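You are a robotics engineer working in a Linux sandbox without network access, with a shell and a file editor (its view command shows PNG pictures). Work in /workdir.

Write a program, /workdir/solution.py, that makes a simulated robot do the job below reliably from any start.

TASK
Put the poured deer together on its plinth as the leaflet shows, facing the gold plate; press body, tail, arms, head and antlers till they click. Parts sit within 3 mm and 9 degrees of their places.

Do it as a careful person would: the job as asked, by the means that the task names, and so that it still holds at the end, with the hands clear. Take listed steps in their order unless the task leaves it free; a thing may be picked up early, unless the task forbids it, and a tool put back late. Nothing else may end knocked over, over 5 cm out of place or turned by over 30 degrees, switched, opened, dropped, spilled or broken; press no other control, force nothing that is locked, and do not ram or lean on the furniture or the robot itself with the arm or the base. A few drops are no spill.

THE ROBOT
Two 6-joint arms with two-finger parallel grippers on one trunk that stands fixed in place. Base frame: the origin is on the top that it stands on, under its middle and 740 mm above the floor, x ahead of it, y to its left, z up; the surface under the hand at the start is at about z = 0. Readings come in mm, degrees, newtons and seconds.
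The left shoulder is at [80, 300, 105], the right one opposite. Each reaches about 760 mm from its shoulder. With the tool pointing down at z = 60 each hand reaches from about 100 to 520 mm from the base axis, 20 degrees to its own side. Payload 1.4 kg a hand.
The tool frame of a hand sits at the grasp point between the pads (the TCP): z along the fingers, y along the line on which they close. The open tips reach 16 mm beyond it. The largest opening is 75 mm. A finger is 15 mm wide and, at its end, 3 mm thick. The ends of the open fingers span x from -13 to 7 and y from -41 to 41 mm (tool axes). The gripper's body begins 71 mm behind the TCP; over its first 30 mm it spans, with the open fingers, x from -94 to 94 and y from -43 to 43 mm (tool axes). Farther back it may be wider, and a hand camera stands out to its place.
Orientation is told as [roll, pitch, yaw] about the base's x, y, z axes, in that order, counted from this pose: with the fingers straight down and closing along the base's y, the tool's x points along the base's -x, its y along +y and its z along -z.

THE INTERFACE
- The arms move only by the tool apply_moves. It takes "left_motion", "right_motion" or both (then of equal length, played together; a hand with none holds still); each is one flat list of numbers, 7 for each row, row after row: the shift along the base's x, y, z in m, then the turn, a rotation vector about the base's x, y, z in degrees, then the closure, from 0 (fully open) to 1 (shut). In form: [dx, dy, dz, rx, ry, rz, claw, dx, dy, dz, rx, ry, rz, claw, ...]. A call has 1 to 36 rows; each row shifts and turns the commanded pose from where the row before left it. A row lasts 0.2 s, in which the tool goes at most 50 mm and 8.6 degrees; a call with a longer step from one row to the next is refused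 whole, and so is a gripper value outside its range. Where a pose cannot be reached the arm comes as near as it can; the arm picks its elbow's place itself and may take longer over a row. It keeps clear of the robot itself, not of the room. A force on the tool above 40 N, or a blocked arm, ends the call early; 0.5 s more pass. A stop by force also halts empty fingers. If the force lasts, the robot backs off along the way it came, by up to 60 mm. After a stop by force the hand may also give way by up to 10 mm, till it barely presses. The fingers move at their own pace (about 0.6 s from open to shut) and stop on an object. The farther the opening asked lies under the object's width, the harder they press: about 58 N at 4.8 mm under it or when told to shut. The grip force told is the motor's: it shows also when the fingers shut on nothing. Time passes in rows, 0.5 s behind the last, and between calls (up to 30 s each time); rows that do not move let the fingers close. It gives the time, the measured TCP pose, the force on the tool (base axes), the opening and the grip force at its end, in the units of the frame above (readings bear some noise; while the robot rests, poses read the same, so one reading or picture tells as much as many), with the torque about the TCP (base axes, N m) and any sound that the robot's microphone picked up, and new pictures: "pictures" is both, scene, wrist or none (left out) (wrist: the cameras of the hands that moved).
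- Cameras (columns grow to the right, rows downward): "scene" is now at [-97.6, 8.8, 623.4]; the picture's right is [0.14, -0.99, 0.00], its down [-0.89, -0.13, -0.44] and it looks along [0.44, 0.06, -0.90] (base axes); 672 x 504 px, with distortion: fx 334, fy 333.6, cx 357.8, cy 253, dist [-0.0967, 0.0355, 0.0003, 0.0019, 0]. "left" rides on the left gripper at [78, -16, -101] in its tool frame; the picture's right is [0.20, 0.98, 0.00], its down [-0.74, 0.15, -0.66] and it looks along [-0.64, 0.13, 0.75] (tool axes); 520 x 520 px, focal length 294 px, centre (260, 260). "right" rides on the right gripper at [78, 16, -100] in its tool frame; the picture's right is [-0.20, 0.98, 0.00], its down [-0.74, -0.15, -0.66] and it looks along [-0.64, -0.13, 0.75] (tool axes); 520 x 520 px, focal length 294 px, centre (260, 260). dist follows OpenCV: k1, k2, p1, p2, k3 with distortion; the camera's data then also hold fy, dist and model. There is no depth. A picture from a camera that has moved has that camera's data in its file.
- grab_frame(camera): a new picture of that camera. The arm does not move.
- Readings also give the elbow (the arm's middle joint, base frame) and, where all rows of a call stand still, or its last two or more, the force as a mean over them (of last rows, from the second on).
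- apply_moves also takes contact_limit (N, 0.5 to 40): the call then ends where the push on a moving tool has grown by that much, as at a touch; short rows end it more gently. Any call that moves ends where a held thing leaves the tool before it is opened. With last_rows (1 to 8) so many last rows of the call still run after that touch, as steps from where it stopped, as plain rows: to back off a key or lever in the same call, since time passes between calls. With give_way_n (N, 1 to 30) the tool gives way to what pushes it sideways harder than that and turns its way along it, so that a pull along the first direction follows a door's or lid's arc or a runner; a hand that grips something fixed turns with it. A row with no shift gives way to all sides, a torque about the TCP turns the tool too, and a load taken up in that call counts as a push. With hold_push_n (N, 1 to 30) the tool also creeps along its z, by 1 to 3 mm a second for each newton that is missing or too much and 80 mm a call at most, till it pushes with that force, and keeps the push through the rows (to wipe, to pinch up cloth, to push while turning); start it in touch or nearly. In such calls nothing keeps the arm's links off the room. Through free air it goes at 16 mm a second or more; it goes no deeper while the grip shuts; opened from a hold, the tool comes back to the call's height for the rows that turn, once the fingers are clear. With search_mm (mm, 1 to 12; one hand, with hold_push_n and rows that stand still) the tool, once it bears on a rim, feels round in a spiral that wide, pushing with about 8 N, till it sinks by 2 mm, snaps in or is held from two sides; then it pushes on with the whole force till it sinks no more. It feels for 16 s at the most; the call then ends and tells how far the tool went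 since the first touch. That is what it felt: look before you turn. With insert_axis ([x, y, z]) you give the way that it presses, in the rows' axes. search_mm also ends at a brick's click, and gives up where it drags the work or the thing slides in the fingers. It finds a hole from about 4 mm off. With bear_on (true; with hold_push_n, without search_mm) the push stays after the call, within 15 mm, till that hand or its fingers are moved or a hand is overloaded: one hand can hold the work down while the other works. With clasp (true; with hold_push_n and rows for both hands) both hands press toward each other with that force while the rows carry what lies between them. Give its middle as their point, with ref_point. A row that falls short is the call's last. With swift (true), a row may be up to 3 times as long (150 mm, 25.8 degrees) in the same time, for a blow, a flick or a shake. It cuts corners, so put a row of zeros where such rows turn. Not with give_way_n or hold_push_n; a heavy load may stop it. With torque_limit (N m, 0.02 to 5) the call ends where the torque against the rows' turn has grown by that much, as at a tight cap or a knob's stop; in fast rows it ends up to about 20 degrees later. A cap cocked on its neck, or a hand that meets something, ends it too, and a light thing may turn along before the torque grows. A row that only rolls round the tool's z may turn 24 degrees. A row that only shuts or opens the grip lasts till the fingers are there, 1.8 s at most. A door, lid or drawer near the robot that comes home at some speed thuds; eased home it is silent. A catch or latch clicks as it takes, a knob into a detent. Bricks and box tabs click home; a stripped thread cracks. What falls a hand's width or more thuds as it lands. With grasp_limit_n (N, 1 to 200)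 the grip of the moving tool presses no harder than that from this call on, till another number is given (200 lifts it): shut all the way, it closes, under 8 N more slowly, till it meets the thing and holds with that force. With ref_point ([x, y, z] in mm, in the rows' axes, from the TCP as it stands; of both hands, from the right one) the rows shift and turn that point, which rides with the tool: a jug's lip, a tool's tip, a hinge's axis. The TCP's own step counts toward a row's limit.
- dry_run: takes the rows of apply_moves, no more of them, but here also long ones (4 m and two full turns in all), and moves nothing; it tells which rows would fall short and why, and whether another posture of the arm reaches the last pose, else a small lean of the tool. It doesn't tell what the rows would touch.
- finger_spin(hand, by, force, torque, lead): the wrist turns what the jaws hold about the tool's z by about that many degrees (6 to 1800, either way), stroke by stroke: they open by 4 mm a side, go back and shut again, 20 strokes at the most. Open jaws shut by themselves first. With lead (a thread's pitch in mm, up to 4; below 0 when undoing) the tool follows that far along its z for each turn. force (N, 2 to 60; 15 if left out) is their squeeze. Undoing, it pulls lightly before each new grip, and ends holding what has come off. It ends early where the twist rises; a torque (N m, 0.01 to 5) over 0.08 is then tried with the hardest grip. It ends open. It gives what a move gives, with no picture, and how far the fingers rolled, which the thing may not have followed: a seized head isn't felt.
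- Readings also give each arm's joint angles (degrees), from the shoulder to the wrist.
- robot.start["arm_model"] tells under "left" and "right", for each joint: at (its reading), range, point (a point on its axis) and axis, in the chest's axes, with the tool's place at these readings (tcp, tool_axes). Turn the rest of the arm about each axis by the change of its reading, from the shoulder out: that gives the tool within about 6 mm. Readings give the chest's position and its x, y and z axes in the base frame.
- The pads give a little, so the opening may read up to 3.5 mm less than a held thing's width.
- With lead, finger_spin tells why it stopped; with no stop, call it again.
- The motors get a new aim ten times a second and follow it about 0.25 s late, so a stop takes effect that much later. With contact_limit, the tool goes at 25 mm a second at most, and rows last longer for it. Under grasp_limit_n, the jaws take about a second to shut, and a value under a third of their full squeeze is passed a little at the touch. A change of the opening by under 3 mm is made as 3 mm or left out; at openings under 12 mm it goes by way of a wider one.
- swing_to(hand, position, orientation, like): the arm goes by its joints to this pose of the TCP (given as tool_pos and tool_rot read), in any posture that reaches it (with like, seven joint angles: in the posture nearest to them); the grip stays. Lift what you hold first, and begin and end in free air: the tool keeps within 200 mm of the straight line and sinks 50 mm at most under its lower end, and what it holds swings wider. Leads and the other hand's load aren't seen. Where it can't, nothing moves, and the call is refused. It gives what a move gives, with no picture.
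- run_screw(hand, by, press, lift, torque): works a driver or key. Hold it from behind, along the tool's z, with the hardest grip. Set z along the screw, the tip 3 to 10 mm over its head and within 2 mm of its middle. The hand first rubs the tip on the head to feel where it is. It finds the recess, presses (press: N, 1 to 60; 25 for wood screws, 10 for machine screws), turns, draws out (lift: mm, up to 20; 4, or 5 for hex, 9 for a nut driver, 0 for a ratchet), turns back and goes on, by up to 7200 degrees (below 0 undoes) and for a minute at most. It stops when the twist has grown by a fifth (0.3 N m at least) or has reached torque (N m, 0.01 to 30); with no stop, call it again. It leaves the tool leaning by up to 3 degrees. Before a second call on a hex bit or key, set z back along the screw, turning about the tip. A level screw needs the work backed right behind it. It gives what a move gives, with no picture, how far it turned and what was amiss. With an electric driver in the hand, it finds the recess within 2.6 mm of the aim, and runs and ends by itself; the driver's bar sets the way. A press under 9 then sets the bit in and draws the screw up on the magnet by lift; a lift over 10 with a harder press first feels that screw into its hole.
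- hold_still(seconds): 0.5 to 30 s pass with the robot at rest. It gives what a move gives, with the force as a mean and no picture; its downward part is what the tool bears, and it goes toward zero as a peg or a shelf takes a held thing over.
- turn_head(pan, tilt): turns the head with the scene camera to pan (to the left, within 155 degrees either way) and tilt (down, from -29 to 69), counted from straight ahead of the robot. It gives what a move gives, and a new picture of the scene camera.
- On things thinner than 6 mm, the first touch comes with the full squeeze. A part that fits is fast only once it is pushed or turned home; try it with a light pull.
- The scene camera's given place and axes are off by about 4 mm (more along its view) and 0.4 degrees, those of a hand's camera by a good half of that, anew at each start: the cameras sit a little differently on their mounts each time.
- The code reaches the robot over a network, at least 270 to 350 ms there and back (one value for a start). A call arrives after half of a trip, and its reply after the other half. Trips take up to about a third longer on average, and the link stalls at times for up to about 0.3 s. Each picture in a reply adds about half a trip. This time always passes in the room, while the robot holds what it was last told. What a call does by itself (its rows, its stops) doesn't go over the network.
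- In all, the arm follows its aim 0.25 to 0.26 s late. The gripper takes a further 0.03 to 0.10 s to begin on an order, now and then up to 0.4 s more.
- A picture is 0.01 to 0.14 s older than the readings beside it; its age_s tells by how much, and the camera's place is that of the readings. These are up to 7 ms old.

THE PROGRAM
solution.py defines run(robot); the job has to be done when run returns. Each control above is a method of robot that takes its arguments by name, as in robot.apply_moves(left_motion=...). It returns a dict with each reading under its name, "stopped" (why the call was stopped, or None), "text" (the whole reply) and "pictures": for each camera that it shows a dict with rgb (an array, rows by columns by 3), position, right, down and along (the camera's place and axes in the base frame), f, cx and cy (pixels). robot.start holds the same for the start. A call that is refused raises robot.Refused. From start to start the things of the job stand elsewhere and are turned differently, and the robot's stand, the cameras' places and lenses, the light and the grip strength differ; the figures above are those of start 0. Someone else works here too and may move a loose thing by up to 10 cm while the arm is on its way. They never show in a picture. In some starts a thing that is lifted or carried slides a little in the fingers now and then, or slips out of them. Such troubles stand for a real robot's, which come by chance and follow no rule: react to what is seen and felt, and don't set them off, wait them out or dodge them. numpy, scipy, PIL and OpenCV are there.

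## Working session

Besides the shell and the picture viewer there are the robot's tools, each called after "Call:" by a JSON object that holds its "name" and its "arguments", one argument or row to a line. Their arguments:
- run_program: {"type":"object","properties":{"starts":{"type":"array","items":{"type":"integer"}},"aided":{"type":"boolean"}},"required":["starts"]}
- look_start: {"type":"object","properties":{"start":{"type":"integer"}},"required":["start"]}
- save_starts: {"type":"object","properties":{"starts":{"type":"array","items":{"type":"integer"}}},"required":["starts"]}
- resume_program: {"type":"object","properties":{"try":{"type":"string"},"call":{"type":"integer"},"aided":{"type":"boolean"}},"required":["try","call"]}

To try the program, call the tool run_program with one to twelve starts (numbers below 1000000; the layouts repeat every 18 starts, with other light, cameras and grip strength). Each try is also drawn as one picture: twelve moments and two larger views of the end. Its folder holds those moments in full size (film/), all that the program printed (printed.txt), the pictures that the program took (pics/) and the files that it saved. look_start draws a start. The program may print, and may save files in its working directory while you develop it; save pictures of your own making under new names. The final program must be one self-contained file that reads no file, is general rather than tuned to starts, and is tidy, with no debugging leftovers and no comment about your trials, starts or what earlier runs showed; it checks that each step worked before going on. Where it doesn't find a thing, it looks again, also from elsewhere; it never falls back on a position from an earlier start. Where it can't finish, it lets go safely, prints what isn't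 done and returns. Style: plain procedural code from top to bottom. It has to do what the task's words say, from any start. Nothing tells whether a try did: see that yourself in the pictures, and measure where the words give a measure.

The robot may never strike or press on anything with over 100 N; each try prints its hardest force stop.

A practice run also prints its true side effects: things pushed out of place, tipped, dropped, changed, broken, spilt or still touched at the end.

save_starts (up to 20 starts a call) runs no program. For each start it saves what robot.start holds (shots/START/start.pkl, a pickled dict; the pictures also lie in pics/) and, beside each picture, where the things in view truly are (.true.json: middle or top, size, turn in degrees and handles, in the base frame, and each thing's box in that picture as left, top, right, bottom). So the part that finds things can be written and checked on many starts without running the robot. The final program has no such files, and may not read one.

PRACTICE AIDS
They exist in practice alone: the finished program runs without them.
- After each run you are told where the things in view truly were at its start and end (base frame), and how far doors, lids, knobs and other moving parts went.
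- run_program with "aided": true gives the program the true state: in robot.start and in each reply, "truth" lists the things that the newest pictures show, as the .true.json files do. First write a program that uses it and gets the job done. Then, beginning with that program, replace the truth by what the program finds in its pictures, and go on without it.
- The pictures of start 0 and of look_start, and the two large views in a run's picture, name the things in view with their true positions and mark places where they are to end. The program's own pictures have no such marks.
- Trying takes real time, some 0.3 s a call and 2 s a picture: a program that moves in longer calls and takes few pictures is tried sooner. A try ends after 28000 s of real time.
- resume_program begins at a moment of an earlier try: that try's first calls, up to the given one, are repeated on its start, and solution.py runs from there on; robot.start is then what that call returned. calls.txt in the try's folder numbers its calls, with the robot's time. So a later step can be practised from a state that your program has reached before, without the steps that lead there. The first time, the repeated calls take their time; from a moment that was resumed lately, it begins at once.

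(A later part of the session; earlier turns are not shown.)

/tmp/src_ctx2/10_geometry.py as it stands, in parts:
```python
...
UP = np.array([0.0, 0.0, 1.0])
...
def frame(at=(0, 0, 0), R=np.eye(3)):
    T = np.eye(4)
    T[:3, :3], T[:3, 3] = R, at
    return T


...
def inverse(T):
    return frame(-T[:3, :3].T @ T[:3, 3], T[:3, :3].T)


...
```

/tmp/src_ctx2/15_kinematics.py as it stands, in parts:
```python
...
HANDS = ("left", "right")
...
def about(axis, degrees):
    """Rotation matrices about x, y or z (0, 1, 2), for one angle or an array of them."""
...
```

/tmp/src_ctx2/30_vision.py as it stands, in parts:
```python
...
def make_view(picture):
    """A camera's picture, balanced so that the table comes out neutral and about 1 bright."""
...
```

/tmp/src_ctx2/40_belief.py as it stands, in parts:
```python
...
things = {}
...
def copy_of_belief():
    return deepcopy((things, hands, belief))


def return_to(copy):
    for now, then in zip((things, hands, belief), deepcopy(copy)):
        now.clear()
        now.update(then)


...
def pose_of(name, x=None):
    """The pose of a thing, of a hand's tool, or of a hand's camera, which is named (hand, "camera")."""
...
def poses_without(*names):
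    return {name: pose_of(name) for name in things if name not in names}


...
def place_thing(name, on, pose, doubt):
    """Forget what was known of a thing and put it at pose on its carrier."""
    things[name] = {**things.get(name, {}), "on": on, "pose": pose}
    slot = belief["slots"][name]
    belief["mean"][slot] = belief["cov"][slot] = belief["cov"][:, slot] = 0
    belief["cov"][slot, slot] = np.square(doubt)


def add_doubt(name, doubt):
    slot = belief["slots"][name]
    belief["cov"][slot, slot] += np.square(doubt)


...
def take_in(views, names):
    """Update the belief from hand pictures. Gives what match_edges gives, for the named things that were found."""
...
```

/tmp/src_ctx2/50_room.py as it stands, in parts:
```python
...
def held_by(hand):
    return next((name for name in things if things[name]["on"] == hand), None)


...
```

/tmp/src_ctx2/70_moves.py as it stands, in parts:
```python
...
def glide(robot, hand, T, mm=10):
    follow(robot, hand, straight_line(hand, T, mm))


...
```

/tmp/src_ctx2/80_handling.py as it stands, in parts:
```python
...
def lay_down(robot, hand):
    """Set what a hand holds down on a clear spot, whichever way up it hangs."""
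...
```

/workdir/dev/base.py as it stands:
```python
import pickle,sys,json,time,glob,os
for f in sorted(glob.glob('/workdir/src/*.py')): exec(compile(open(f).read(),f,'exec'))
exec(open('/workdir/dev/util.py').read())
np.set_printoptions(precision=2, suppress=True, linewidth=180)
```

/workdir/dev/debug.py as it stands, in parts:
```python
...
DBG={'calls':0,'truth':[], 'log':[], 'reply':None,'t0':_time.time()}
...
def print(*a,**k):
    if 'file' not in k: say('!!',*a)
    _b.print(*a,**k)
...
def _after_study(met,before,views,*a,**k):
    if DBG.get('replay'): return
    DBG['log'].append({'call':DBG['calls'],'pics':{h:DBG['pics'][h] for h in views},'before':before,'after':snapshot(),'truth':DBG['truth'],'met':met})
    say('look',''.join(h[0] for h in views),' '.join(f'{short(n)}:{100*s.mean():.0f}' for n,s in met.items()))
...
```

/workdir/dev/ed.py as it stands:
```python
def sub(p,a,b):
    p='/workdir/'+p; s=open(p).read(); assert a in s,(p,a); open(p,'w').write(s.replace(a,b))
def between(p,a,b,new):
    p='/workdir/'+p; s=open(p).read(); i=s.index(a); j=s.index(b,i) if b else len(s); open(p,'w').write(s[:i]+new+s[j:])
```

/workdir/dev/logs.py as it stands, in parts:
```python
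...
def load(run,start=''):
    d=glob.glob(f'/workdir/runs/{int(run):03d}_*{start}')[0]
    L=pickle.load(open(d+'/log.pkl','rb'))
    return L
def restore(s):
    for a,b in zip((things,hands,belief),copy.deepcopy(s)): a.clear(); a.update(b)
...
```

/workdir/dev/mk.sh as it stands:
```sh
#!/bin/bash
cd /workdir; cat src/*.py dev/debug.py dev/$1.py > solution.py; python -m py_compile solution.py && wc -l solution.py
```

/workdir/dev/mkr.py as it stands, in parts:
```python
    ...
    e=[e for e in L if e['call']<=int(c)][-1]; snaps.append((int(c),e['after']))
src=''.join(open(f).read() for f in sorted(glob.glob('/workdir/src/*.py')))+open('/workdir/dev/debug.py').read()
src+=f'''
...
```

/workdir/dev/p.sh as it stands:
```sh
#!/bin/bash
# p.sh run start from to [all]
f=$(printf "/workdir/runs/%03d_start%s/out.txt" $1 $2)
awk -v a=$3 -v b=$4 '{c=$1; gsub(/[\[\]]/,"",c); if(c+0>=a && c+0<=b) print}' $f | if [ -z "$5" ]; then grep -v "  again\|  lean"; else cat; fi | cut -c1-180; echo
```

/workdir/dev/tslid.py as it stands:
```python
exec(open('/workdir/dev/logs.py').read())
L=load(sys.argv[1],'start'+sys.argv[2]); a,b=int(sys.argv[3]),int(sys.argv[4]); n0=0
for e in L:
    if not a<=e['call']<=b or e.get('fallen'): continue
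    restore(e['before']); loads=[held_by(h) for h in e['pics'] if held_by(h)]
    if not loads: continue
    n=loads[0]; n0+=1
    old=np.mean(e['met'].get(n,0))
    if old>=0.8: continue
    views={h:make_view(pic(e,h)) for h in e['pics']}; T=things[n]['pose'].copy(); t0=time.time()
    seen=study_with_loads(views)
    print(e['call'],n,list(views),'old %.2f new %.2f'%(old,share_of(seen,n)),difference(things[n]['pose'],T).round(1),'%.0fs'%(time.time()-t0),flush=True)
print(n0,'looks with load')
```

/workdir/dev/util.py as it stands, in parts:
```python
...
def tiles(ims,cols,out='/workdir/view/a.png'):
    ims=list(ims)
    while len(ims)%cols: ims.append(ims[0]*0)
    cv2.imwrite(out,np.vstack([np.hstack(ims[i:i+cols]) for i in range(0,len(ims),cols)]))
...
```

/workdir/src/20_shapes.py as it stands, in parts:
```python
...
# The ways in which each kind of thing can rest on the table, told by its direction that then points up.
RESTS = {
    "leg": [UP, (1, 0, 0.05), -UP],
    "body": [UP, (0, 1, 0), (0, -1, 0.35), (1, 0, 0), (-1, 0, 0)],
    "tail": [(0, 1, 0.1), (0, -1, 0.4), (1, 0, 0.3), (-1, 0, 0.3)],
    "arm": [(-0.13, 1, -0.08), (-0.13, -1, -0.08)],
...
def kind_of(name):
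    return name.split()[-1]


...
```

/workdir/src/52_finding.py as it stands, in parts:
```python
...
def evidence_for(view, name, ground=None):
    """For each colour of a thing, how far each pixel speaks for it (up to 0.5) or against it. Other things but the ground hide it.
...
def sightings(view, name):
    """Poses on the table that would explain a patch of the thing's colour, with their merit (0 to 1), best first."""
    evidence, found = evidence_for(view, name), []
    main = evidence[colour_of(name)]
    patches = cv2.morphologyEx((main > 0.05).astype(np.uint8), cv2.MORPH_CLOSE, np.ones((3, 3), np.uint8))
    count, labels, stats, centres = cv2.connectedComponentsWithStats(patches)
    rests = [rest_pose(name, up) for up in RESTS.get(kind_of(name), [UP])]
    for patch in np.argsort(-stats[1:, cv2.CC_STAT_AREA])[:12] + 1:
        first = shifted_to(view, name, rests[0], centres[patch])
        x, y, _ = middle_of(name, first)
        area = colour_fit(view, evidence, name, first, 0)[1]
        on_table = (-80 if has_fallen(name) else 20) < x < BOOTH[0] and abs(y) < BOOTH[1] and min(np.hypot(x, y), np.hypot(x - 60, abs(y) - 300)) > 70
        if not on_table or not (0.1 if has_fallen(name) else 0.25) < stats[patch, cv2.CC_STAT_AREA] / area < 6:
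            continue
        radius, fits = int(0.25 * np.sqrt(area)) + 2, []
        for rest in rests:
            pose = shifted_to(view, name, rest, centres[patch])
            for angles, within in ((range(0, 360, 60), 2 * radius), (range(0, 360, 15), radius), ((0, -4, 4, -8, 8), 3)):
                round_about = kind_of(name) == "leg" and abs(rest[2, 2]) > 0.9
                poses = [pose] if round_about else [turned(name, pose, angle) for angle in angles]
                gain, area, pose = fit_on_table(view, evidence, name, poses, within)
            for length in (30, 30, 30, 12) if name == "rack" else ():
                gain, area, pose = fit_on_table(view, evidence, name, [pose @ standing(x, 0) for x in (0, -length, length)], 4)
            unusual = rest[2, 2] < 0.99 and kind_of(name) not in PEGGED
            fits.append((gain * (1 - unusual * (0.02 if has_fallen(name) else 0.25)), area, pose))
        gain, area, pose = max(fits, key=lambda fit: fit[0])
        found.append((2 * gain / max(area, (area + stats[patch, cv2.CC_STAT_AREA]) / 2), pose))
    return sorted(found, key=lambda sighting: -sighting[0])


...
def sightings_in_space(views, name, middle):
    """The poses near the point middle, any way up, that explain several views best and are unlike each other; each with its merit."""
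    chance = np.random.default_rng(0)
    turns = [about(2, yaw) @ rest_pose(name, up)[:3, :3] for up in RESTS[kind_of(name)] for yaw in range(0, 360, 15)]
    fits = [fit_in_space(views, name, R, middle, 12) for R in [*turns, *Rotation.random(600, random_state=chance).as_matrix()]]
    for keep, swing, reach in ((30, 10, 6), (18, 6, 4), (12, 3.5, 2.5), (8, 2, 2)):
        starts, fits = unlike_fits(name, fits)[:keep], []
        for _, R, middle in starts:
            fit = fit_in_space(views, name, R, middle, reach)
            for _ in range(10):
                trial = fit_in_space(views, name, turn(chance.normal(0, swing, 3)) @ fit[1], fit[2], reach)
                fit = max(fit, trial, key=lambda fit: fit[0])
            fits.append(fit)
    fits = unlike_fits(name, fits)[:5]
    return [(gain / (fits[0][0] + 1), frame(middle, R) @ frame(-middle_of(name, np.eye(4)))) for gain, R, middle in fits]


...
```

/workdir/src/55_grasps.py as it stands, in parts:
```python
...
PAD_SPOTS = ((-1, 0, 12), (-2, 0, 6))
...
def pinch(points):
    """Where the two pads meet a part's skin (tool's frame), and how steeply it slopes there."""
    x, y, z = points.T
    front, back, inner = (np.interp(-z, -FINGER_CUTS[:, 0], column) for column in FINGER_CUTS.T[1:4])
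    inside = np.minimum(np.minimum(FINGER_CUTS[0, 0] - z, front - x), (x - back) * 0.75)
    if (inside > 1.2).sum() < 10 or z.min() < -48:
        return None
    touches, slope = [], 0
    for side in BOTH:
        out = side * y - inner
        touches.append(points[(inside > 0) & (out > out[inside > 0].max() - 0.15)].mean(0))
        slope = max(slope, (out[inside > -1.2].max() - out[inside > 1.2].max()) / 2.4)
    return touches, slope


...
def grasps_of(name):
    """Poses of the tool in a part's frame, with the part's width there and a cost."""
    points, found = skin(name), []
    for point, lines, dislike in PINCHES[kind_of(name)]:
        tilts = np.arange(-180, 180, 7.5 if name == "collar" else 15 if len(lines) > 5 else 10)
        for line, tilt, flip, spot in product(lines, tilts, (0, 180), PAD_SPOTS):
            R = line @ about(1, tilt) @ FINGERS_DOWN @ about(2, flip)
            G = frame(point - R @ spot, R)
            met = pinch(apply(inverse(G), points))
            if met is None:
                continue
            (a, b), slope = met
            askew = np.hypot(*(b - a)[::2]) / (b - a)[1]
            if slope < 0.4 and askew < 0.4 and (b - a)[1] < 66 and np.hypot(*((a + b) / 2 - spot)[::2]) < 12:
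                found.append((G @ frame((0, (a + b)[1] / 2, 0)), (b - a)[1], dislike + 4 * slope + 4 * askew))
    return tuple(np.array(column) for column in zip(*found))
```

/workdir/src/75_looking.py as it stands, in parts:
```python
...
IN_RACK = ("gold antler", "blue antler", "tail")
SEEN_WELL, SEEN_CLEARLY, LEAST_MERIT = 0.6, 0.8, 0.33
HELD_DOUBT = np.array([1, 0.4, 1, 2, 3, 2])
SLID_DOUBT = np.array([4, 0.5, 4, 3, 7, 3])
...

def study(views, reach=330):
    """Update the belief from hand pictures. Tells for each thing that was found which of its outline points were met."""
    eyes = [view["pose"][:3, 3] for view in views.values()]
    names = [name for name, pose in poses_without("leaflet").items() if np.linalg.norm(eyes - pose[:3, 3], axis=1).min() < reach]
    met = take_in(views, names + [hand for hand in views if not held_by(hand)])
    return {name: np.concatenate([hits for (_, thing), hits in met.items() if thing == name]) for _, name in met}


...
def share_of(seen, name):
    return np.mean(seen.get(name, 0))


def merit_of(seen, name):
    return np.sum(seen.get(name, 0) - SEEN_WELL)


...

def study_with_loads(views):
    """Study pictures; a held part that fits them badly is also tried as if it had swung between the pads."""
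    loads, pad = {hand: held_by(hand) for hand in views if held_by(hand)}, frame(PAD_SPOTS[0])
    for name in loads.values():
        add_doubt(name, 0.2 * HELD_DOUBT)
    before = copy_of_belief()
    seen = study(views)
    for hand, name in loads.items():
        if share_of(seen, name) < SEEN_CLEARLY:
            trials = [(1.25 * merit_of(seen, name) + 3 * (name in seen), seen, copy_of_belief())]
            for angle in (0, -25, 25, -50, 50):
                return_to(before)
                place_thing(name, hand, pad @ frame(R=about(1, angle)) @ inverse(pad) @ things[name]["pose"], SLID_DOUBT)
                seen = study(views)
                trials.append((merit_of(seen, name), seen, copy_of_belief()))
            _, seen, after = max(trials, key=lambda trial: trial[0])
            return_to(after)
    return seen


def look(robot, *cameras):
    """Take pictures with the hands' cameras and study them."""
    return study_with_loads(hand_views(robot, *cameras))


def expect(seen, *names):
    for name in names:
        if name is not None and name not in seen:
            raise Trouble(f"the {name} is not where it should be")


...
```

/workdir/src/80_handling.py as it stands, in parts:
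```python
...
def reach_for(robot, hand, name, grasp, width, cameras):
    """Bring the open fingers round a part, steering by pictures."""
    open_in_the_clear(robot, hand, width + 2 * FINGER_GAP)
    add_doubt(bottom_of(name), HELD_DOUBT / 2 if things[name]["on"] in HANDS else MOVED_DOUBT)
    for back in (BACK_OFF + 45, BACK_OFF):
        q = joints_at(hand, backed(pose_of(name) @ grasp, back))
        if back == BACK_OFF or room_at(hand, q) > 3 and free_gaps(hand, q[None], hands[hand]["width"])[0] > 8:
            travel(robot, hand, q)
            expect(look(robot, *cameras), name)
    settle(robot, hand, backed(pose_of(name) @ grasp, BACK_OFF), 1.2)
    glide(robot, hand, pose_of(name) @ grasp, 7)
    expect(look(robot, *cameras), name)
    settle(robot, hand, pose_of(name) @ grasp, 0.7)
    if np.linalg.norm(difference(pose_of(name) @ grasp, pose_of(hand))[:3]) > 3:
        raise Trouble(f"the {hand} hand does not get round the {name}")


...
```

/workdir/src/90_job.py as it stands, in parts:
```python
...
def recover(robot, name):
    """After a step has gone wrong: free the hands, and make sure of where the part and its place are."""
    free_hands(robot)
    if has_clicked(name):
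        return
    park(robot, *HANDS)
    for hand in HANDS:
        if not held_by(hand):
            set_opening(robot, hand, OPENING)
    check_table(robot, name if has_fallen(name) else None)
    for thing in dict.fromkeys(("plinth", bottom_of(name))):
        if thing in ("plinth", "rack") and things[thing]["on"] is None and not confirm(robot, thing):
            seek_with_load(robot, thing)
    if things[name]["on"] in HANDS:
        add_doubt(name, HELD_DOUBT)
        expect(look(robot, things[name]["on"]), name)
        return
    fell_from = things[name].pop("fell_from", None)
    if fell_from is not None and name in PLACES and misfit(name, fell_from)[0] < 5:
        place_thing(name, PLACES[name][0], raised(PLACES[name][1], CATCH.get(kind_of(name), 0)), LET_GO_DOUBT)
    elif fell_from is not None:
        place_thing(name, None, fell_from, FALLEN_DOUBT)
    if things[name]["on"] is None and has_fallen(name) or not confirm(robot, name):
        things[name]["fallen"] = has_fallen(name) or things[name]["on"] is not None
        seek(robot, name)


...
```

```bash
cd /workdir && export OMP_NUM_THREADS=1 OPENBLAS_NUM_THREADS=1 && python - <<'E'
exec(open('dev/ed.py').read())
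between('src/75_looking.py','def study_with_loads','def look(','''def slid_pose(views, name, seen):
    """A pose between the pads that fits the pictures clearly better than the one that a held part is believed to have, or None."""
    before, pad = copy_of_belief(), frame(PAD_SPOTS[0])
    best, to_beat, share = None, 1.12 * max(merit_of(seen, name), 0) + 2 * (name in seen), share_of(seen, name)
    for angle in (0, -25, 25, -50, 50):
        if share > (SEEN_CLEARLY if angle else 0.93):
            break
        place_thing(name, things[name]["on"], pad @ frame(R=about(1, angle)) @ inverse(pad) @ things[name]["pose"], SLID_DOUBT)
        seen = study(views, [name])
        if merit_of(seen, name) > to_beat:
            best, to_beat, share = things[name]["pose"], merit_of(seen, name), share_of(seen, name)
        return_to(before)
    return best


def study_with_loads(views):
    """Study pictures, allowing for held parts that have slid in the fingers."""
    loads = [held_by(hand) for hand in views if held_by(hand)]
    for name in loads:
        add_doubt(name, 0.2 * HELD_DOUBT)
    before = copy_of_belief()
    seen = study(views)
    for name in loads:
        pose = slid_pose(views, name, seen)
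        if pose is not None:
            return_to(before)
            place_thing(name, things[name]["on"], pose, SLID_DOUBT / 2)
            seen = study(views)
    return seen


''')
sub('src/75_looking.py','''def study(views, reach=330):''','''def study(views, names=None):''')
sub('src/75_looking.py','''    eyes = [view["pose"][:3, 3] for view in views.values()]
    names = [name for name, pose in poses_without("leaflet").items() if np.linalg.norm(eyes - pose[:3, 3], axis=1).min() < reach]
    met = take_in(views, names + [hand for hand in views if not held_by(hand)])
''','''    eyes = [view["pose"][:3, 3] for view in views.values()]
    near = [name for name, pose in poses_without("leaflet").items() if np.linalg.norm(eyes - pose[:3, 3], axis=1).min() < SIGHT]
    met = take_in(views, names or near + [hand for hand in views if not held_by(hand)])
''')
sub('src/75_looking.py','SEEN_WELL, SEEN_CLEARLY, LEAST_MERIT = 0.6, 0.8, 0.33','SIGHT, SEEN_WELL, SEEN_CLEARLY, LEAST_MERIT = 330, 0.6, 0.8, 0.33')
sub('dev/debug.py',"    if DBG.get('replay'): return\n","    if DBG.get('replay') or a: return\n")
E
(timeout 450 python dev/bslid.py 0 4 > /tmp/s0.txt &) ; timeout 450 python dev/bslid.py 1 4 > /tmp/s1.txt; sleep 2; cat /tmp/s0.txt /tmp/s1.txt | awk '{print}' | cut -c3-; python dev/tslid.py 28 16 550 556
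```

```text
026_start0   89 first leg   2 0.90  0.6/ 1  1s |  12 0.91  0.2/ 1 |  30 0.85  0.2/ 1
026_start0  227 orange arm  2 0.92  0.7/ 1  2s |  12 0.90  0.2/ 1 |  30 0.90  0.3/ 1
026_start1   65 first leg   1 0.93  0.6/ 1  1s |  12 0.94  0.4/ 1 |  30 0.91  0.1/ 0
026_start1  383 collar      1 0.97  0.3/ 2  0s | -12 0.96  0.5/ 1 | -30 0.96  0.7/ 1
026_start1  461 gold antler 2 0.86  0.7/ 1  2s | -12 0.89  0.9/ 2 |  30 0.88  0.6/ 1
26_start10  191 body        1 0.93  0.4/ 1  1s | -12 0.92  0.0/ 0 | -30 0.92  0.0/ 0
026_start4   99 second leg  1 0.93  0.6/ 0  1s |  12 0.93  1.1/ 0 |  30 0.91  0.4/ 0
026_start4  242 orange arm  1 1.00  0.3/ 2  1s | -12 0.88  1.6/ 6 |  30 1.00  2.3/ 3
026_start4  590 blue antler 1 0.97  0.1/ 0  1s |  12 0.99  0.2/ 0 | -30 0.97  0.0/ 0
026_start5  362 collar      1 0.99  0.0/ 1  1s |  12 0.98  0.2/ 1 |  30 0.99  1.4/ 2
026_start7  176 tail        1 1.00  0.3/ 1  0s |  12 1.00  3.4/11 |  30 1.00  7.9/28
026_start7  302 orange arm  1 0.93  1.0/ 1  0s | -12 0.92  1.6/ 1 | -30 0.91  1.8/ 1
28_start12  134 second leg  1 0.96  0.5/ 0  0s |  12 0.96  0.4/ 1 |  30 0.96  0.5/ 0
28_start13  532 tail        2 0.92  0.1/ 0  2s | -12 0.91  2.4/12 |  30 0.88  4.4/21
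28_start16  194 second leg  2 0.94  0.3/ 0  1s | -12 0.93  0.1/ 0 | -30 0.93  0.1/ 0
28_start16  567 orange arm  1 0.83  0.5/ 4  1s | -12 0.93  4.2/10 |  30 0.88  3.8/ 9
28_start16  837 orange arm  1 1.00  0.7/ 1  0s | -12 0.96  2.7/ 2 |  30 0.99  1.2/ 1
28_start16 1064 head        1 0.72  0.2/ 0  2s | -12 0.73  0.1/ 0 | -30 0.72  0.1/ 0
028_start6  186 body        1 0.97  1.4/ 0  0s | -12 0.68  2.8/ 9 | -30 0.97  0.3/ 0
026_start0   91 first leg   2 0.93  0.3/ 0  1s | -12 0.91  0.1/ 0 |  30 0.89  0.1/ 0
026_start0  398 head        1 0.72  0.2/ 0  4s | -12 0.00  2.0/12 | -30 0.69  0.2/ 0
026_start1  107 second leg  1 0.98  0.5/ 1  0s | -12 0.95  0.2/ 0 | -30 0.98  0.1/ 0
026_start1  394 collar      2 0.98  0.1/ 0  1s | -12 0.98  0.1/ 0 | -30 0.98  0.1/ 0
26_start10  111 first leg   2 0.92  0.4/ 0  2s |  12 0.91  0.1/ 0 | -30 0.92  0.1/ 0
26_start10  420 collar      2 0.91  0.2/ 0  2s | -12 0.92  0.6/ 3 | -30 0.92  0.1/ 1
026_start4  103 second leg  1 0.86  0.1/ 0  1s |  12 0.91  0.1/ 0 | -30 0.87  0.1/ 0
026_start4  344 collar      1 0.99  0.1/ 1  1s | -12 0.99  0.4/ 1 |  30 0.96  0.5/ 1
026_start5  139 body        1 0.97  0.1/ 0  1s |  12 0.92  0.7/ 2 |  30 0.97  0.3/ 0
026_start5  447 gold antler 1 0.71  0.2/ 1  4s | -12 0.77  1.7/ 1 |  30 0.72  0.6/ 0
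026_start7  191 orange arm  1 0.98  1.1/ 1  0s | -12 0.99  0.4/ 1 | -30 0.99  0.9/ 1
026_start7  400 green arm   1 1.00  0.2/ 1  1s |  12 0.97  1.8/ 3 |  30 0.83  5.3/32
28_start13  260 body        2 0.73  0.4/ 1  8s | -12 0.68  0.9/ 2 | -30 0.72  0.1/ 0
28_start13  756 green arm   2 0.91  1.6/ 9  8s |  12 0.90  0.1/ 0 | -30 0.91  0.1/ 0
28_start16  255 body        1 0.88  1.2/ 1  1s | -12 0.88  0.1/ 0 |  30 0.88  0.1/ 0
28_start16  591 orange arm  2 0.83  0.6/ 4  4s |  12 0.84  0.1/ 0 |  30 0.86  0.1/ 0
28_start16  868 orange arm  2 0.99  0.7/ 1  2s |  12 0.98  0.4/ 3 |  30 0.83  5.4/30
028_start6  107 first leg   2 0.94  0.3/ 0  3s | -12 0.95  0.6/ 1 |  30 0.94  0.0/ 0
028_start6  409 tail        1 1.00  0.3/ 0  1s | -12 1.00  1.6/10 | -30 0.94  5.9/29
551 orange arm ['left', 'right'] old 0.59 new 0.83 [ 1.9 -0.6  4.9 -2.8 20.1  0.1] 3s
555 orange arm ['left', 'right'] old 0.57 new 0.80 [-2.  -0.2  7.6 -6.  17.2  2.4] 3s
2 looks with load
```

```bash
cd /workdir && export OMP_NUM_THREADS=1 OPENBLAS_NUM_THREADS=1 && python - <<'E'
exec(open('dev/ed.py').read())
sub('src/75_looking.py','''    for angle in (0, -25, 25, -50, 50):
        if share > (SEEN_CLEARLY if angle else 0.93):''','''    for angle in (0, -16, 16, -32, 32, -48, 48):
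        if share > SEEN_CLEARLY:''')
sub('src/75_looking.py','330, 0.6, 0.8, 0.33','330, 0.6, 0.9, 0.33')
sub('src/90_job.py','''    if things[name]["on"] in HANDS:
        add_doubt(name, HELD_DOUBT)
        expect(look(robot, things[name]["on"]), name)
        return
''','''    if things[name]["on"] in HANDS:
        add_doubt(name, HELD_DOUBT)
        if name in look(robot, things[name]["on"]):
            return
        lay_down(robot, things[name]["on"])
''')
sub('src/80_handling.py','''    glide(robot, hand, pose_of(name) @ grasp, 7)
    expect(look(robot, *cameras), name)
''','''    glide(robot, hand, pose_of(name) @ grasp, 7)
    look(robot, *cameras)
''')
sub('src/20_shapes.py','''RESTS = {
''','''RESTS = {
    "plinth": [UP],
    "rack": [UP],
''')
sub('src/52_finding.py','RESTS.get(kind_of(name), [UP])','RESTS[kind_of(name)]')
sub('src/70_moves.py','RESTS.get(kind_of(name), [UP])','RESTS[kind_of(name)]')
sub('src/55_grasps.py','''"""Where the two pads meet a part's skin (tool's frame), and how steeply it slopes there."""''','''"""Where the two pads meet a part's skin (tool's frame), how steeply it slopes there, and how far it juts out beside them."""''')
sub('src/55_grasps.py','''    touches, slope = [], 0
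''','''    touches, slope, ledge = [], 0, 0
''')
sub('src/55_grasps.py','''    return touches, slope
''','''        ledge = max(ledge, out[inside > -3].max() - out[inside > 0].max())
    return touches, slope, ledge
''')
sub('src/55_grasps.py','(a, b), slope = met','(a, b), slope, ledge = met')
sub('src/55_grasps.py','dislike + 4 * slope + 4 * askew','dislike + 4 * slope + 4 * askew + max(ledge - 0.8, 0)')
E
(timeout 570 python dev/sim.py 1 0 1 2 3 4 5 6 7 8 > /tmp/s0.txt &) ; timeout 570 python dev/sim.py 1 9 10 11 12 13 14 15 16 17 > /tmp/s1.txt; sleep 2; cat /tmp/s0.txt /tmp/s1.txt
```

```text
0 6 file (1)L14>14|sele (0)L0>0|bo (1)R14>15|ta (1)R0>1|orar (9)L7>R>19|grar (10)R10>L>0|co (3)R14>15|he (5)L23>21|goan (1)R19>21|blan (4)L50>48 35
1 7 file (0)L0>1|sele (0)L0>0|bo (2)L14>13|ta (10)R14>r13 (1)L29>30|orar (11)R7>L>30|grar (9)R6>L>17|co (2)L7>7|he (2)L9>12|goan (15)L50>R>73|blan (10)R9>r10 (1)L19>19 36
2 16->7 [ 38.   0. -22.] 5s file (0)L0>1|sele (0)L0>0|bo (2)L14>14|ta (10)R0>r1 (1)R29>28|orar (9)R7>L>8|grar (10)R16>84^ pL0(3)|co (5)L14>14|he (5)L0>t1 (0)L9>11|goan (15)R9>r9 (6)L50>50^ pL19(1)|blan (18)R50[50s]>L>t21 (8)R5>L>21 114
3 12 file (0)R14>15|sele (0)R0>0|bo (1)L14>16|ta (2)R14>15^ pR22(3)|orar (10)R16>L>8|grar[62s] (24)L6>t9 (9)R10>L>29|co (1)L0>1|he (0)L9>10|goan (13)R14>r15 (3)L29>28|blan (13)R9>r9 (4)L14>16 126
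4 8 file (1)L14>16|sele (0)L0>0|bo (1)L0>0|ta (1)R0>0|orar (10)R7>L>9|grar (10)L6>R>30|co (2)L7>7|he (8)R23>22|goan (2)R29>30|blan (16)R0>L>R>30 44
5 6 file (1)L14>14|sele (0)L14>15|bo (1)L0>0|ta (3)R19>19|orar (8)L7>R>29|grar (9)R10>L>30|co (10)L14>t15 (1)L0>0|he (1)L9>9|goan (2)R29>28|blan (11)R9>r10 (2)L29>30 31
6 5 file (0)L0>0|sele (0)L0>0|bo (1)R0>0|ta (2)R0>0|orar (9)L7>R>19|grar (9)R10>L>28|co (2)R7>5|he (1)L19>19|goan (1)R19>20|blan (10)R9>r10 (2)L40>40 27
9 9 file (0)R14>14|sele (1)L29>28|bo (1)R14>14|ta (1)R0>0|orar (14)R7>L>39^ pR19(2)|grar (11)L10>R>20|co (4)R22>22|he (1)R23>23|goan (2)R19>19|blan (13)R14>r17 (1)R29>30 39
10 7 file (0)L0>1|sele (0)L0>1|bo (4)R29>30|ta (10)R0>r0 (2)R29>30|orar (9)R16>L>30|grar (16)R10>L>29|co (2)L7>6|he (0)L15>15|goan[73s] (24)R0>L>t7 (10)R20>L>29|blan (16)R59>L>58^ pL30(1) 126
11 19->10 [ 27. -27. -22.] 11s file (0)L0>1|sele (0)L0>1|bo (1)L14>14|ta (2)L14>14|orar (11)L20>R>39|grar (11)L19>R>50|co (8)R0>t0 (2)L7>7|he (0)L15>14|goan (5)R50>51|blan (15)L70>R>61^ pL29(2) 45
12 5 file (0)L0>1|sele (0)L0>0|bo (1)L14>16|ta (0)R0>0|orar (10)L16>R>10|grar (9)R6>L>29|co (7)R22>21|he (2)L9>10|goan (1)R19>20|blan (10)R9>r10 (2)L39>41 25
13 8 file (0)L0>0|sele (0)L0>2|bo (3)L0>0|ta (4)R22>21|orar (8)R7>L>29|grar (11)R10>L>29|co (2)L7>8|he (0)L11>11|goan (2)L29>31|blan (11)R0>r1 (1)L29>29 17
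14 7 file (0)L0>0|sele (0)L0>1|bo (2)L14>15|ta (10)R0>r0 (1)R29>29|orar (8)R7>L>29|grar (11)R10>L>30|co (3)L14>14|he (5)L0>t1 (0)L15>14|goan (3)R39>40|blan (17)R50>L>60^ pL29(1) 45
15 7 file (0)R14>15|sele (0)L14>16|bo (4)L29>30|ta (10)R0>r0 (1)R29>31|orar (9)R16>L>31|co[26s] (16)R22>t20 (3)R14>15|he (1)R19>20|goan (16)R9>L>R>42|blan (2)R40>40 73
16 9 file (1)R29>28|sele (0)L0>0|bo (1)L14>15|ta (5)R22>22|orar (8)L7>R>30|grar (9)R6>L>31|co (3)L14>14|he (1)L19>20|goan (3)R39>38|blan (11)R9>r10 (2)L39>40 22
17 9 file (0)L14>16|sele (0)L0>0|bo (1)L14>14|ta (11)R0>r0 (2)L14>16^ pL19(2)|orar (10)R7>L>30|grar (9)R10>L>29|co (3)L14>13|he (6)L9>t9 (0)L15>15|goan (12)R14>r15 (2)L29>29|blan (6)L45>45^ pL39(1) 30
```

```bash
cd /workdir && export OMP_NUM_THREADS=1 OPENBLAS_NUM_THREADS=1 && (timeout 400 python dev/sim.py 1 7 > /tmp/s0.txt 2>&1 &) ; timeout 400 python dev/sim.py 1 8 > /tmp/s1.txt 2>&1; sleep 60; cat /tmp/s0.txt /tmp/s1.txt; dev/mk.sh drop
```

```text
7 17->8 [ 27. -27.  22.] 31s file (0)L0>0|sele (0)L0>1|bo (1)L14>15|ta (5)L22>20|orar (10)R13>L>22|grar (10)R19>L>10|co (8)R0>t2 (2)L7>7|he (1)L9>9|goan (9)L45>43^ pL29(1)|blan (10)R9>r11 (2)L19>18 68
7 17->8 [ 27. -27.  22.] 14s file (0)L0>0|sele (0)L0>1|bo (1)L14>15|ta (5)L22>20|orar (10)R13>L>22|grar (10)R19>L>10|co (8)R0>t2 (2)L7>7|he (1)L9>9|goan (9)L45>43^ pL29(1)|blan (10)R9>r11 (2)L19>18 47
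8 7 file (0)L0>0|bo (1)L0>0|ta (0)L0>1|orar (14)L7>R>39^ pL9(2)|grar (11)R14>L>31|co (3)L14>14|he (0)L9>12|goan (1)L19>20|blan (10)R0>r0 (1)L19>20 42
8 7 file (0)L0>0|bo (1)L0>0|ta (0)L0>1|orar (14)L7>R>39^ pL9(2)|grar (11)R14>L>31|co (3)L14>14|he (0)L9>12|goan (1)L19>20|blan (10)R0>r0 (1)L19>20 60
2724 solution.py
```

Call:
{"name": "run_program", "arguments": {
  "starts": [6,9,13,2,15,17],
  "aided": true
}}

```text
start 6: the program ran to its end; ended at 1503 s after 647 calls; force stops 2, the hardest at 40 N; side effects: none; picture: runs/029_start6/film.png
truly, at the start (base frame, mm): figure plinth middle [225.0, -42.0, 32.0], turned -116.0 degrees; deer leg middle [305.0, 167.0, 18.0], turned -95.0 degrees; deer leg middle [434.0, 150.0, 18.0], turned 103.0 degrees; bell collar middle [351.0, -142.0, 6.0], turned 58.0 degrees; deer body middle [126.0, 112.0, 37.0], turned 154.0 degrees; deer head middle [465.0, 358.0, 23.0], turned 85.0 degrees; deer tail middle [449.0, -139.0, 51.0], turned -81.0 degrees; deer arm middle [307.0, 80.0, 10.0], turned -12.0 degrees; antler middle [431.0, -99.0, 61.0], turned -171.0 degrees; deer arm middle [468.0, -341.0, 10.0], turned -77.0 degrees; antler middle [450.0, -224.0, 61.0], turned 9.0 degrees; figure parts rack middle [445.0, -140.0, 22.0], turned -81.0 degrees; deer leaflet middle [645.0, 31.0, 133.0], turned -100.0 degrees
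truly, at the end (base frame, mm): figure plinth middle [234.0, -38.0, 32.0], turned -110.0 degrees; deer leg middle [228.0, -55.0, 32.0], turned -175.0 degrees; deer leg middle [240.0, -22.0, 32.0], turned -26.0 degrees; bell collar middle [351.0, -142.0, 6.0], turned 58.0 degrees; deer body middle [239.0, -40.0, 87.0], turned -110.0 degrees; deer head middle [465.0, 358.0, 23.0], turned 85.0 degrees; deer tail middle [449.0, -139.0, 51.0], turned -81.0 degrees; deer arm middle [307.0, 80.0, 10.0], turned -12.0 degrees; antler middle [431.0, -99.0, 61.0], turned -171.0 degrees; deer arm middle [468.0, -341.0, 10.0], turned -77.0 degrees; antler middle [450.0, -224.0, 61.0], turned 9.0 degrees
first leg: the first leg has slipped out of the left hand
body: the body has slipped out of the right hand
body: the body does not click
body: the body does not click
body: the body does not click
body: the body does not click
body: the body does not click
body: the body does not click
body: the body does not click
body: the body does not click
body: the body does not click
body: the body does not click
body: the body does not click
body: the body does not click
body: the body does not click
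body: the body does not click
body: the body does not click
Stopping: the body could not be brought home.
Not done: body, tail, orange arm, green arm, collar, head, gold antler, blue antler.

start 9: the program ran to its end; ended at 1381 s after 386 calls; force stops 0; side effects: none; picture: runs/029_start9/film.png
truly, at the start (base frame, mm): figure plinth middle [437.0, -113.0, 32.0], turned -169.0 degrees; deer leg middle [220.0, 50.0, 18.0], turned -104.0 degrees; deer leg middle [341.0, 265.0, 18.0], turned 139.0 degrees; bell collar middle [333.0, -71.0, 6.0], turned 121.0 degrees; deer body middle [136.0, 30.0, 37.0], turned -9.0 degrees; deer head middle [387.0, 101.0, 23.0], turned 158.0 degrees; deer tail middle [367.0, -308.0, 51.0], turned -114.0 degrees; deer arm middle [226.0, -335.0, 10.0], turned 143.0 degrees; antler middle [374.0, -265.0, 61.0], turned 156.0 degrees; deer arm middle [318.0, -149.0, 10.0], turned -44.0 degrees; antler middle [322.0, -380.0, 61.0], turned -24.0 degrees; figure parts rack middle [363.0, -307.0, 22.0], turned -114.0 degrees; deer leaflet middle [624.0, -101.0, 133.0], turned -91.0 degrees
truly, at the end (base frame, mm): figure plinth middle [437.0, -113.0, 32.0], turned -169.0 degrees; deer leg middle [420.0, -116.0, 32.0], turned -77.0 degrees; deer leg middle [454.0, -110.0, 32.0], turned -54.0 degrees; bell collar middle [313.0, -83.0, 6.0], turned 129.0 degrees; deer body middle [438.0, -118.0, 87.0], turned -169.0 degrees; deer head middle [387.0, 101.0, 23.0], turned 159.0 degrees; deer tail middle [371.0, -143.0, 8.0], turned 12.0 degrees; deer arm middle [226.0, -335.0, 10.0], turned 143.0 degrees; antler middle [374.0, -266.0, 61.0], turned 155.0 degrees; deer arm middle [318.0, -149.0, 10.0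], turned -44.0 degrees; antler middle [322.0, -380.0, 61.0], turned -25.0 degrees; figure parts rack middle [363.0, -307.0, 22.0], turned -115.0 degrees
first leg: the first leg has slipped out of the left hand
body: the body has slipped out of the right hand
tail: the tail has slipped out of the right hand
tail: the tail is not where it should be
tail: there is no way to take hold of the tail
tail: there is no way to take hold of the tail
tail: there is no way to take hold of the tail
tail: there is no way to take hold of the tail
tail: there is no way to take hold of the tail
Stopping: the tail could not be brought home.
Not done: tail, orange arm, green arm, collar, head, gold antler, blue antler.

start 13: the program ran to its end; ended at 175 s after 51 calls; force stops 0; side effects: none; picture: runs/029_start13/film.png
truly, at the start (base frame, mm): figure plinth middle [403.0, 187.0, 32.0], turned -145.0 degrees; deer leg middle [317.0, 10.0, 18.0], turned 46.0 degrees; deer leg middle [336.0, 315.0, 18.0], turned 42.0 degrees; bell collar middle [221.0, 19.0, 6.0], turned -144.0 degrees; deer body middle [156.0, 180.0, 37.0], turned -125.0 degrees; deer head middle [248.0, 179.0, 23.0], turned 92.0 degrees; deer tail middle [377.0, -147.0, 51.0], turned -105.0 degrees; deer arm middle [483.0, -141.0, 10.0], turned 19.0 degrees; antler middle [377.0, -104.0, 61.0], turned 165.0 degrees; deer arm middle [270.0, -195.0, 10.0], turned -169.0 degrees; antler middle [344.0, -225.0, 61.0], turned -15.0 degrees; figure parts rack middle [373.0, -146.0, 22.0], turned -105.0 degrees; deer leaflet middle [612.0, 200.0, 133.0], turned -94.0 degrees
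truly, at the end (base frame, mm): figure plinth middle [403.0, 187.0, 32.0], turned -145.0 degrees; deer leg middle [317.0, 10.0, 18.0], turned 46.0 degrees; deer leg middle [336.0, 315.0, 18.0], turned 42.0 degrees; bell collar middle [221.0, 19.0, 6.0], turned -144.0 degrees; deer body middle [156.0, 180.0, 37.0], turned -125.0 degrees; deer head middle [248.0, 179.0, 23.0], turned 92.0 degrees; deer tail middle [377.0, -147.0, 51.0], turned -105.0 degrees; deer arm middle [483.0, -141.0, 10.0], turned 19.0 degrees; antler middle [377.0, -104.0, 61.0], turned 165.0 degrees; deer arm middle [270.0, -195.0, 10.0], turned -169.0 degrees; antler middle [344.0, -225.0, 61.0], turned -15.0 degrees
Stopping: the collar is nowhere to be seen.
Not done: first leg, second leg, body, tail, orange arm, green arm, collar, head, gold antler, blue antler.

start 2: the program ran to its end; ended at 1159 s after 401 calls; force stops 0; side effects: none; picture: runs/029_start2/film.png
truly, at the start (base frame, mm): figure plinth middle [202.0, 221.0, 32.0], turned -161.0 degrees; deer leg middle [286.0, -54.0, 18.0], turned -26.0 degrees; deer leg middle [273.0, 14.0, 18.0], turned -159.0 degrees; bell collar middle [409.0, -58.0, 6.0], turned -35.0 degrees; deer body middle [523.0, 247.0, 37.0], turned 31.0 degrees; deer head middle [199.0, 87.0, 23.0], turned -84.0 degrees; deer tail middle [389.0, -264.0, 51.0], turned -99.0 degrees; deer arm middle [216.0, -110.0, 10.0], turned -93.0 degrees; antler middle [384.0, -221.0, 61.0], turned 171.0 degrees; deer arm middle [221.0, -222.0, 10.0], turned 144.0 degrees; antler middle [365.0, -346.0, 61.0], turned -9.0 degrees; figure parts rack middle [385.0, -264.0, 22.0], turned -99.0 degrees; deer leaflet middle [624.0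, -83.0, 133.0], turned -99.0 degrees
truly, at the end (base frame, mm): figure plinth middle [242.0, 220.0, 32.0], turned 176.0 degrees; deer leg middle [258.0, 219.0, 32.0], turned 148.0 degrees; deer leg middle [225.0, 222.0, 32.0], turned -103.0 degrees; bell collar middle [409.0, -58.0, 6.0], turned -35.0 degrees; deer body middle [241.0, 215.0, 87.0], turned 176.0 degrees; deer head middle [199.0, 87.0, 23.0], turned -84.0 degrees; deer tail middle [225.0, -325.0, 9.0], turned -71.0 degrees; deer arm middle [216.0, -110.0, 10.0], turned -93.0 degrees; antler middle [384.0, -221.0, 61.0], turned 171.0 degrees; deer arm middle [221.0, -222.0, 10.0], turned 144.0 degrees; antler middle [365.0, -346.0, 61.0], turned -9.0 degrees; figure parts rack middle [385.0, -264.0, 22.0], turned -99.0 degrees
first leg: the first leg has slipped out of the left hand
body: the left hand does not get round the body
body: the body has slipped out of the left hand
tail: the tail has slipped out of the right hand
tail: there is no way to take hold of the tail
tail: there is no way to take hold of the tail
tail: there is no way to take hold of the tail
tail: there is no way to take hold of the tail
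tail: there is no way to take hold of the tail
Stopping: the tail could not be brought home.
Not done: tail, orange arm, green arm, collar, head, gold antler, blue antler.

start 15: the program ran to its end; ended at 1119 s after 378 calls; force stops 0; side effects: deer body on the floor; picture: runs/029_start15/film.png
truly, at the start (base frame, mm): figure plinth middle [349.0, -62.0, 32.0], turned 91.0 degrees; deer leg middle [490.0, -45.0, 18.0], turned 93.0 degrees; deer leg middle [292.0, 230.0, 18.0], turned -140.0 degrees; bell collar middle [110.0, -189.0, 6.0], turned -41.0 degrees; deer body middle [276.0, 121.0, 37.0], turned -63.0 degrees; deer head middle [178.0, -4.0, 23.0], turned 47.0 degrees; deer tail middle [408.0, -246.0, 51.0], turned -61.0 degrees; deer arm middle [481.0, -401.0, 10.0], turned 107.0 degrees; antler middle [378.0, -215.0, 61.0], turned -151.0 degrees; antler middle [439.0, -325.0, 61.0], turned 29.0 degrees; figure parts rack middle [405.0, -248.0, 22.0], turned -61.0 degrees; deer leaflet middle [645.0, -117.0, 133.0], turned -93.0 degrees
truly, at the end (base frame, mm): figure plinth middle [349.0, -62.0, 32.0], turned 91.0 degrees; deer leg middle [349.0, -45.0, 32.0], turned 139.0 degrees; deer leg middle [349.0, -79.0, 32.0], turned 162.0 degrees; bell collar middle [110.0, -189.0, 6.0], turned -41.0 degrees; deer head middle [178.0, -4.0, 23.0], turned 47.0 degrees; deer tail middle [407.0, -246.0, 51.0], turned -61.0 degrees; deer arm middle [481.0, -401.0, 10.0], turned 107.0 degrees; antler middle [378.0, -215.0, 61.0], turned -151.0 degrees; deer arm middle [322.0, -478.0, 10.0], turned 26.0 degrees; antler middle [439.0, -325.0, 61.0], turned 29.0 degrees; figure parts rack middle [405.0, -248.0, 22.0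], turned -61.0 degrees
first leg: the first leg has slipped out of the left hand
body: the body has slipped out of the left hand
body: the body is nowhere to be seen
body: the body is nowhere to be seen
body: the body is nowhere to be seen
body: the body is nowhere to be seen
body: the body is nowhere to be seen
Stopping: the body could not be brought home.
Not done: body, tail, orange arm, green arm, collar, head, gold antler, blue antler.

start 17: the program ran to its end; ended at 1760 s after 544 calls; force stops 0; side effects: none; picture: runs/029_start17/film.png
truly, at the start (base frame, mm): figure plinth middle [429.0, 180.0, 32.0], turned -72.0 degrees; deer leg middle [463.0, 8.0, 18.0], turned -48.0 degrees; deer leg middle [235.0, 170.0, 18.0], turned -52.0 degrees; bell collar middle [313.0, 127.0, 6.0], turned -91.0 degrees; deer body middle [251.0, 268.0, 37.0], turned -44.0 degrees; deer head middle [484.0, 442.0, 23.0], turned 140.0 degrees; deer tail middle [333.0, -129.0, 51.0], turned -91.0 degrees; deer arm middle [229.0, -82.0, 10.0], turned 14.0 degrees; antler middle [323.0, -87.0, 61.0], turned 179.0 degrees; deer arm middle [242.0, 67.0, 10.0], turned -151.0 degrees; antler middle [320.0, -213.0, 61.0], turned -1.0 degrees; figure parts rack middle [329.0, -129.0, 22.0], turned -91.0 degrees; deer leaflet middle [645.0, 125.0, 133.0], turned -84.0 degrees
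truly, at the end (base frame, mm): figure plinth middle [432.0, 178.0, 32.0], turned -69.0 degrees; deer leg middle [438.0, 162.0, 32.0], turned -63.0 degrees; deer leg middle [426.0, 194.0, 32.0], turned -45.0 degrees; bell collar middle [293.0, 117.0, 6.0], turned -99.0 degrees; deer body middle [436.0, 180.0, 87.0], turned -69.0 degrees; deer head middle [484.0, 442.0, 23.0], turned 140.0 degrees; deer arm middle [229.0, -82.0, 10.0], turned 14.0 degrees; antler middle [323.0, -87.0, 61.0], turned 179.0 degrees; deer arm middle [242.0, 67.0, 10.0], turned -151.0 degrees; antler middle [320.0, -213.0, 61.0], turned -3.0 degrees
first leg: the first leg has slipped out of the left hand
body: the body has slipped out of the left hand
tail: the tail has slipped out of the left hand
tail: the tail is not where it should be
tail: the tail is not where it should be
tail: the tail does not click
tail: the tail is not where it should be
tail: the tail does not click
tail: there is no way to take hold of the tail
tail: there is no way to take hold of the tail
tail: there is no way to take hold of the tail
tail: the tail is not where it should be
Stopping: the tail could not be brought home.
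Not done: tail, orange arm, green arm, collar, head, gold antler, blue antler.
```

```bash
cd /workdir && ls runs | tail -7 && echo ---13 && dev/p.sh 29 13 0 60 | cut -c1-170
```

```text
028_start9
029_start13
029_start15
029_start17
029_start2
029_start6
029_start9
---13
[3] seek plinth
[5] look l plin:82 left:79
[8] link {('left', 'plinth'): np.float64(0.66), ('right', 'plinth'): np.float64(0.71)}
[8] seek green arm
[11] look r right:96 grar:94 blan:97
[11] seek orange arm
[13] look r right:95 orar:98
[13] seek rack
[15] look r right:95 grar:98 blan:97 rack:78
[15] seek second leg
[18] look l left:87 sele:99 rack:89
[18] seek head
[20] look l head:82 left:93 plin:97
[20] look l head:60 left:93 plin:97
[20] seek body
[22] look l left:78 body:96 head:86
[22] look l body:72 left:78 head:85
[22] seek plinth
[24] look l plin:70 left:80 head:100
[24] seek first leg
[26] look l left:90 plin:69 file:95 head:83
[26] seek collar
[48] !! Stopping: the collar is nowhere to be seen.
[51] !! Not done: first leg, second leg, body, tail, orange arm, green arm, collar, head, gold antler, blue antler.
[51] real time 201 cpu 36
```

```bash
cd /workdir && grep -n "DROP\|FALLEN\|!!\|plan" runs/029_start6/out.txt | cut -c1-190 | head -30
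```

```text
35:[40] plan first leg left to plinth 0.2 pad [-1.  1. 17.] tilt 0 0 3s
41:[52] plan first leg left to plinth 0.0 pad [-0. -0. 16.] tilt 0 0 3s
42:[53] DROP first leg from [363.   58.6  50. ] up [ 0. -0.  1.]
43:[55] !! first leg: the first leg has slipped out of the left hand
52:[70] FALLEN first leg True [360.  114.4  15.6] up [-0.4, 0.91, -0.06] tilt 93 low -0.1 None truth [([367.0, 117.0, 15.0], 94, -13.0)] 15s
53:[70] plan first leg left to plinth 6.5 pad [ 1. -2. 19.] tilt 48 45 3s
60:[83] plan first leg left to plinth 4.1 pad [ 2. -2. 20.] tilt 48 45 3s
82:[107] plan second leg left to plinth 0.2 pad [-1.  1. 17.] tilt 0 0 3s
88:[120] plan second leg left to plinth 0.0 pad [-1.  2. 16.] tilt 0 0 2s
105:[136] plan body right to plinth 0.9 pad [ 1. -0. 52.] tilt 0 0 0s
111:[149] plan body right to plinth 0.1 pad [ 2. -0. 51.] tilt 0 0 0s
112:[150] DROP body from [217.3 -39.5  86.7] up [ 0. -0.  1.]
113:[152] !! body: the body has slipped out of the right hand
116:[162] plan body left to PRESS 0.8 pad [-0.  0. 52.] tilt 15  0s
132:[183] !! body: the body does not click
136:[194] plan body right to PRESS 0.8 pad [-0.  1. 52.] tilt 0  0s
150:[215] !! body: the body does not click
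154:[226] plan body right to PRESS 0.8 pad [ 0. -1. 52.] tilt 0  0s
166:[245] !! body: the body does not click
170:[256] plan body left to PRESS 1.1 pad [ 0. -0. 52.] tilt 14  0s
185:[279] !! body: the body does not click
189:[290] plan body left to PRESS 1.6 pad [ 2. -0. 52.] tilt 15  0s
203:[313] !! body: the body does not click
207:[324] plan body left to PRESS 1.9 pad [-1.  1. 52.] tilt 14  0s
222:[345] !! body: the body does not click
226:[357] plan body right to PRESS 2.0 pad [-1.  0. 52.] tilt 29  0s
241:[383] !! body: the body does not click
245:[394] plan body left to PRESS 2.1 pad [-0. -0. 52.] tilt 14  0s
261:[415] !! body: the body does not click
265:[426] plan body right to PRESS 2.3 pad [-1. -0. 52.] tilt 30  0s
```

```bash
cd /workdir && export OMP_NUM_THREADS=1 OPENBLAS_NUM_THREADS=1 && dev/p.sh 29 6 148 165 all; cat > /tmp/t.py <<'E'
exec(open('/workdir/dev/logs.py').read())
S=pickle.load(open('/workdir/runs/029_start13/scenes.pkl','rb')); ims=[]
for c,snap,p in S:
    restore(snap); p=dict(p); p['rgb']=cv2.imdecode(p['rgb'],1); v=make_view(p); v['changed']=1
    print(c,list(things),[(round(m,2),T[:3,3].round()) for m,T in sightings(v,'collar')[:3]])
    ev=evidence_for(v,'collar')
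    ims+=[p['rgb'][:,:,::-1].copy(),np.dstack([np.uint8(255*(ev['red']+0.5))]*3)]
tiles(ims,2)
E
python /tmp/t.py
```

```text
[149] look r body:97 plin:100
[149] plan body right to plinth 0.1 pad [ 2. -0. 51.] tilt 0 0 0s
[150] DROP body from [217.3 -39.5  86.7] up [ 0. -0.  1.]
[152] !! body: the body has slipped out of the right hand
[160] look r right:95 plin:84 coll:99 sele:47
[162] look r right:96 body:95 plin:94 sele:98 goan:95 coll:100
[162] plan body left to PRESS 0.8 pad [-0.  0. 52.] tilt 15  0s

3 [] [(np.float64(0.25), array([220.,  20.,   0.])), (np.float64(0.13), array([752., 311.,   0.]))]
28 ['leaflet', 'rack', 'plinth', 'body', 'head', 'first leg', 'second leg', 'orange arm', 'green arm', 'blue antler'] [(np.float64(0.25), array([220.,  20.,   0.]))]
```

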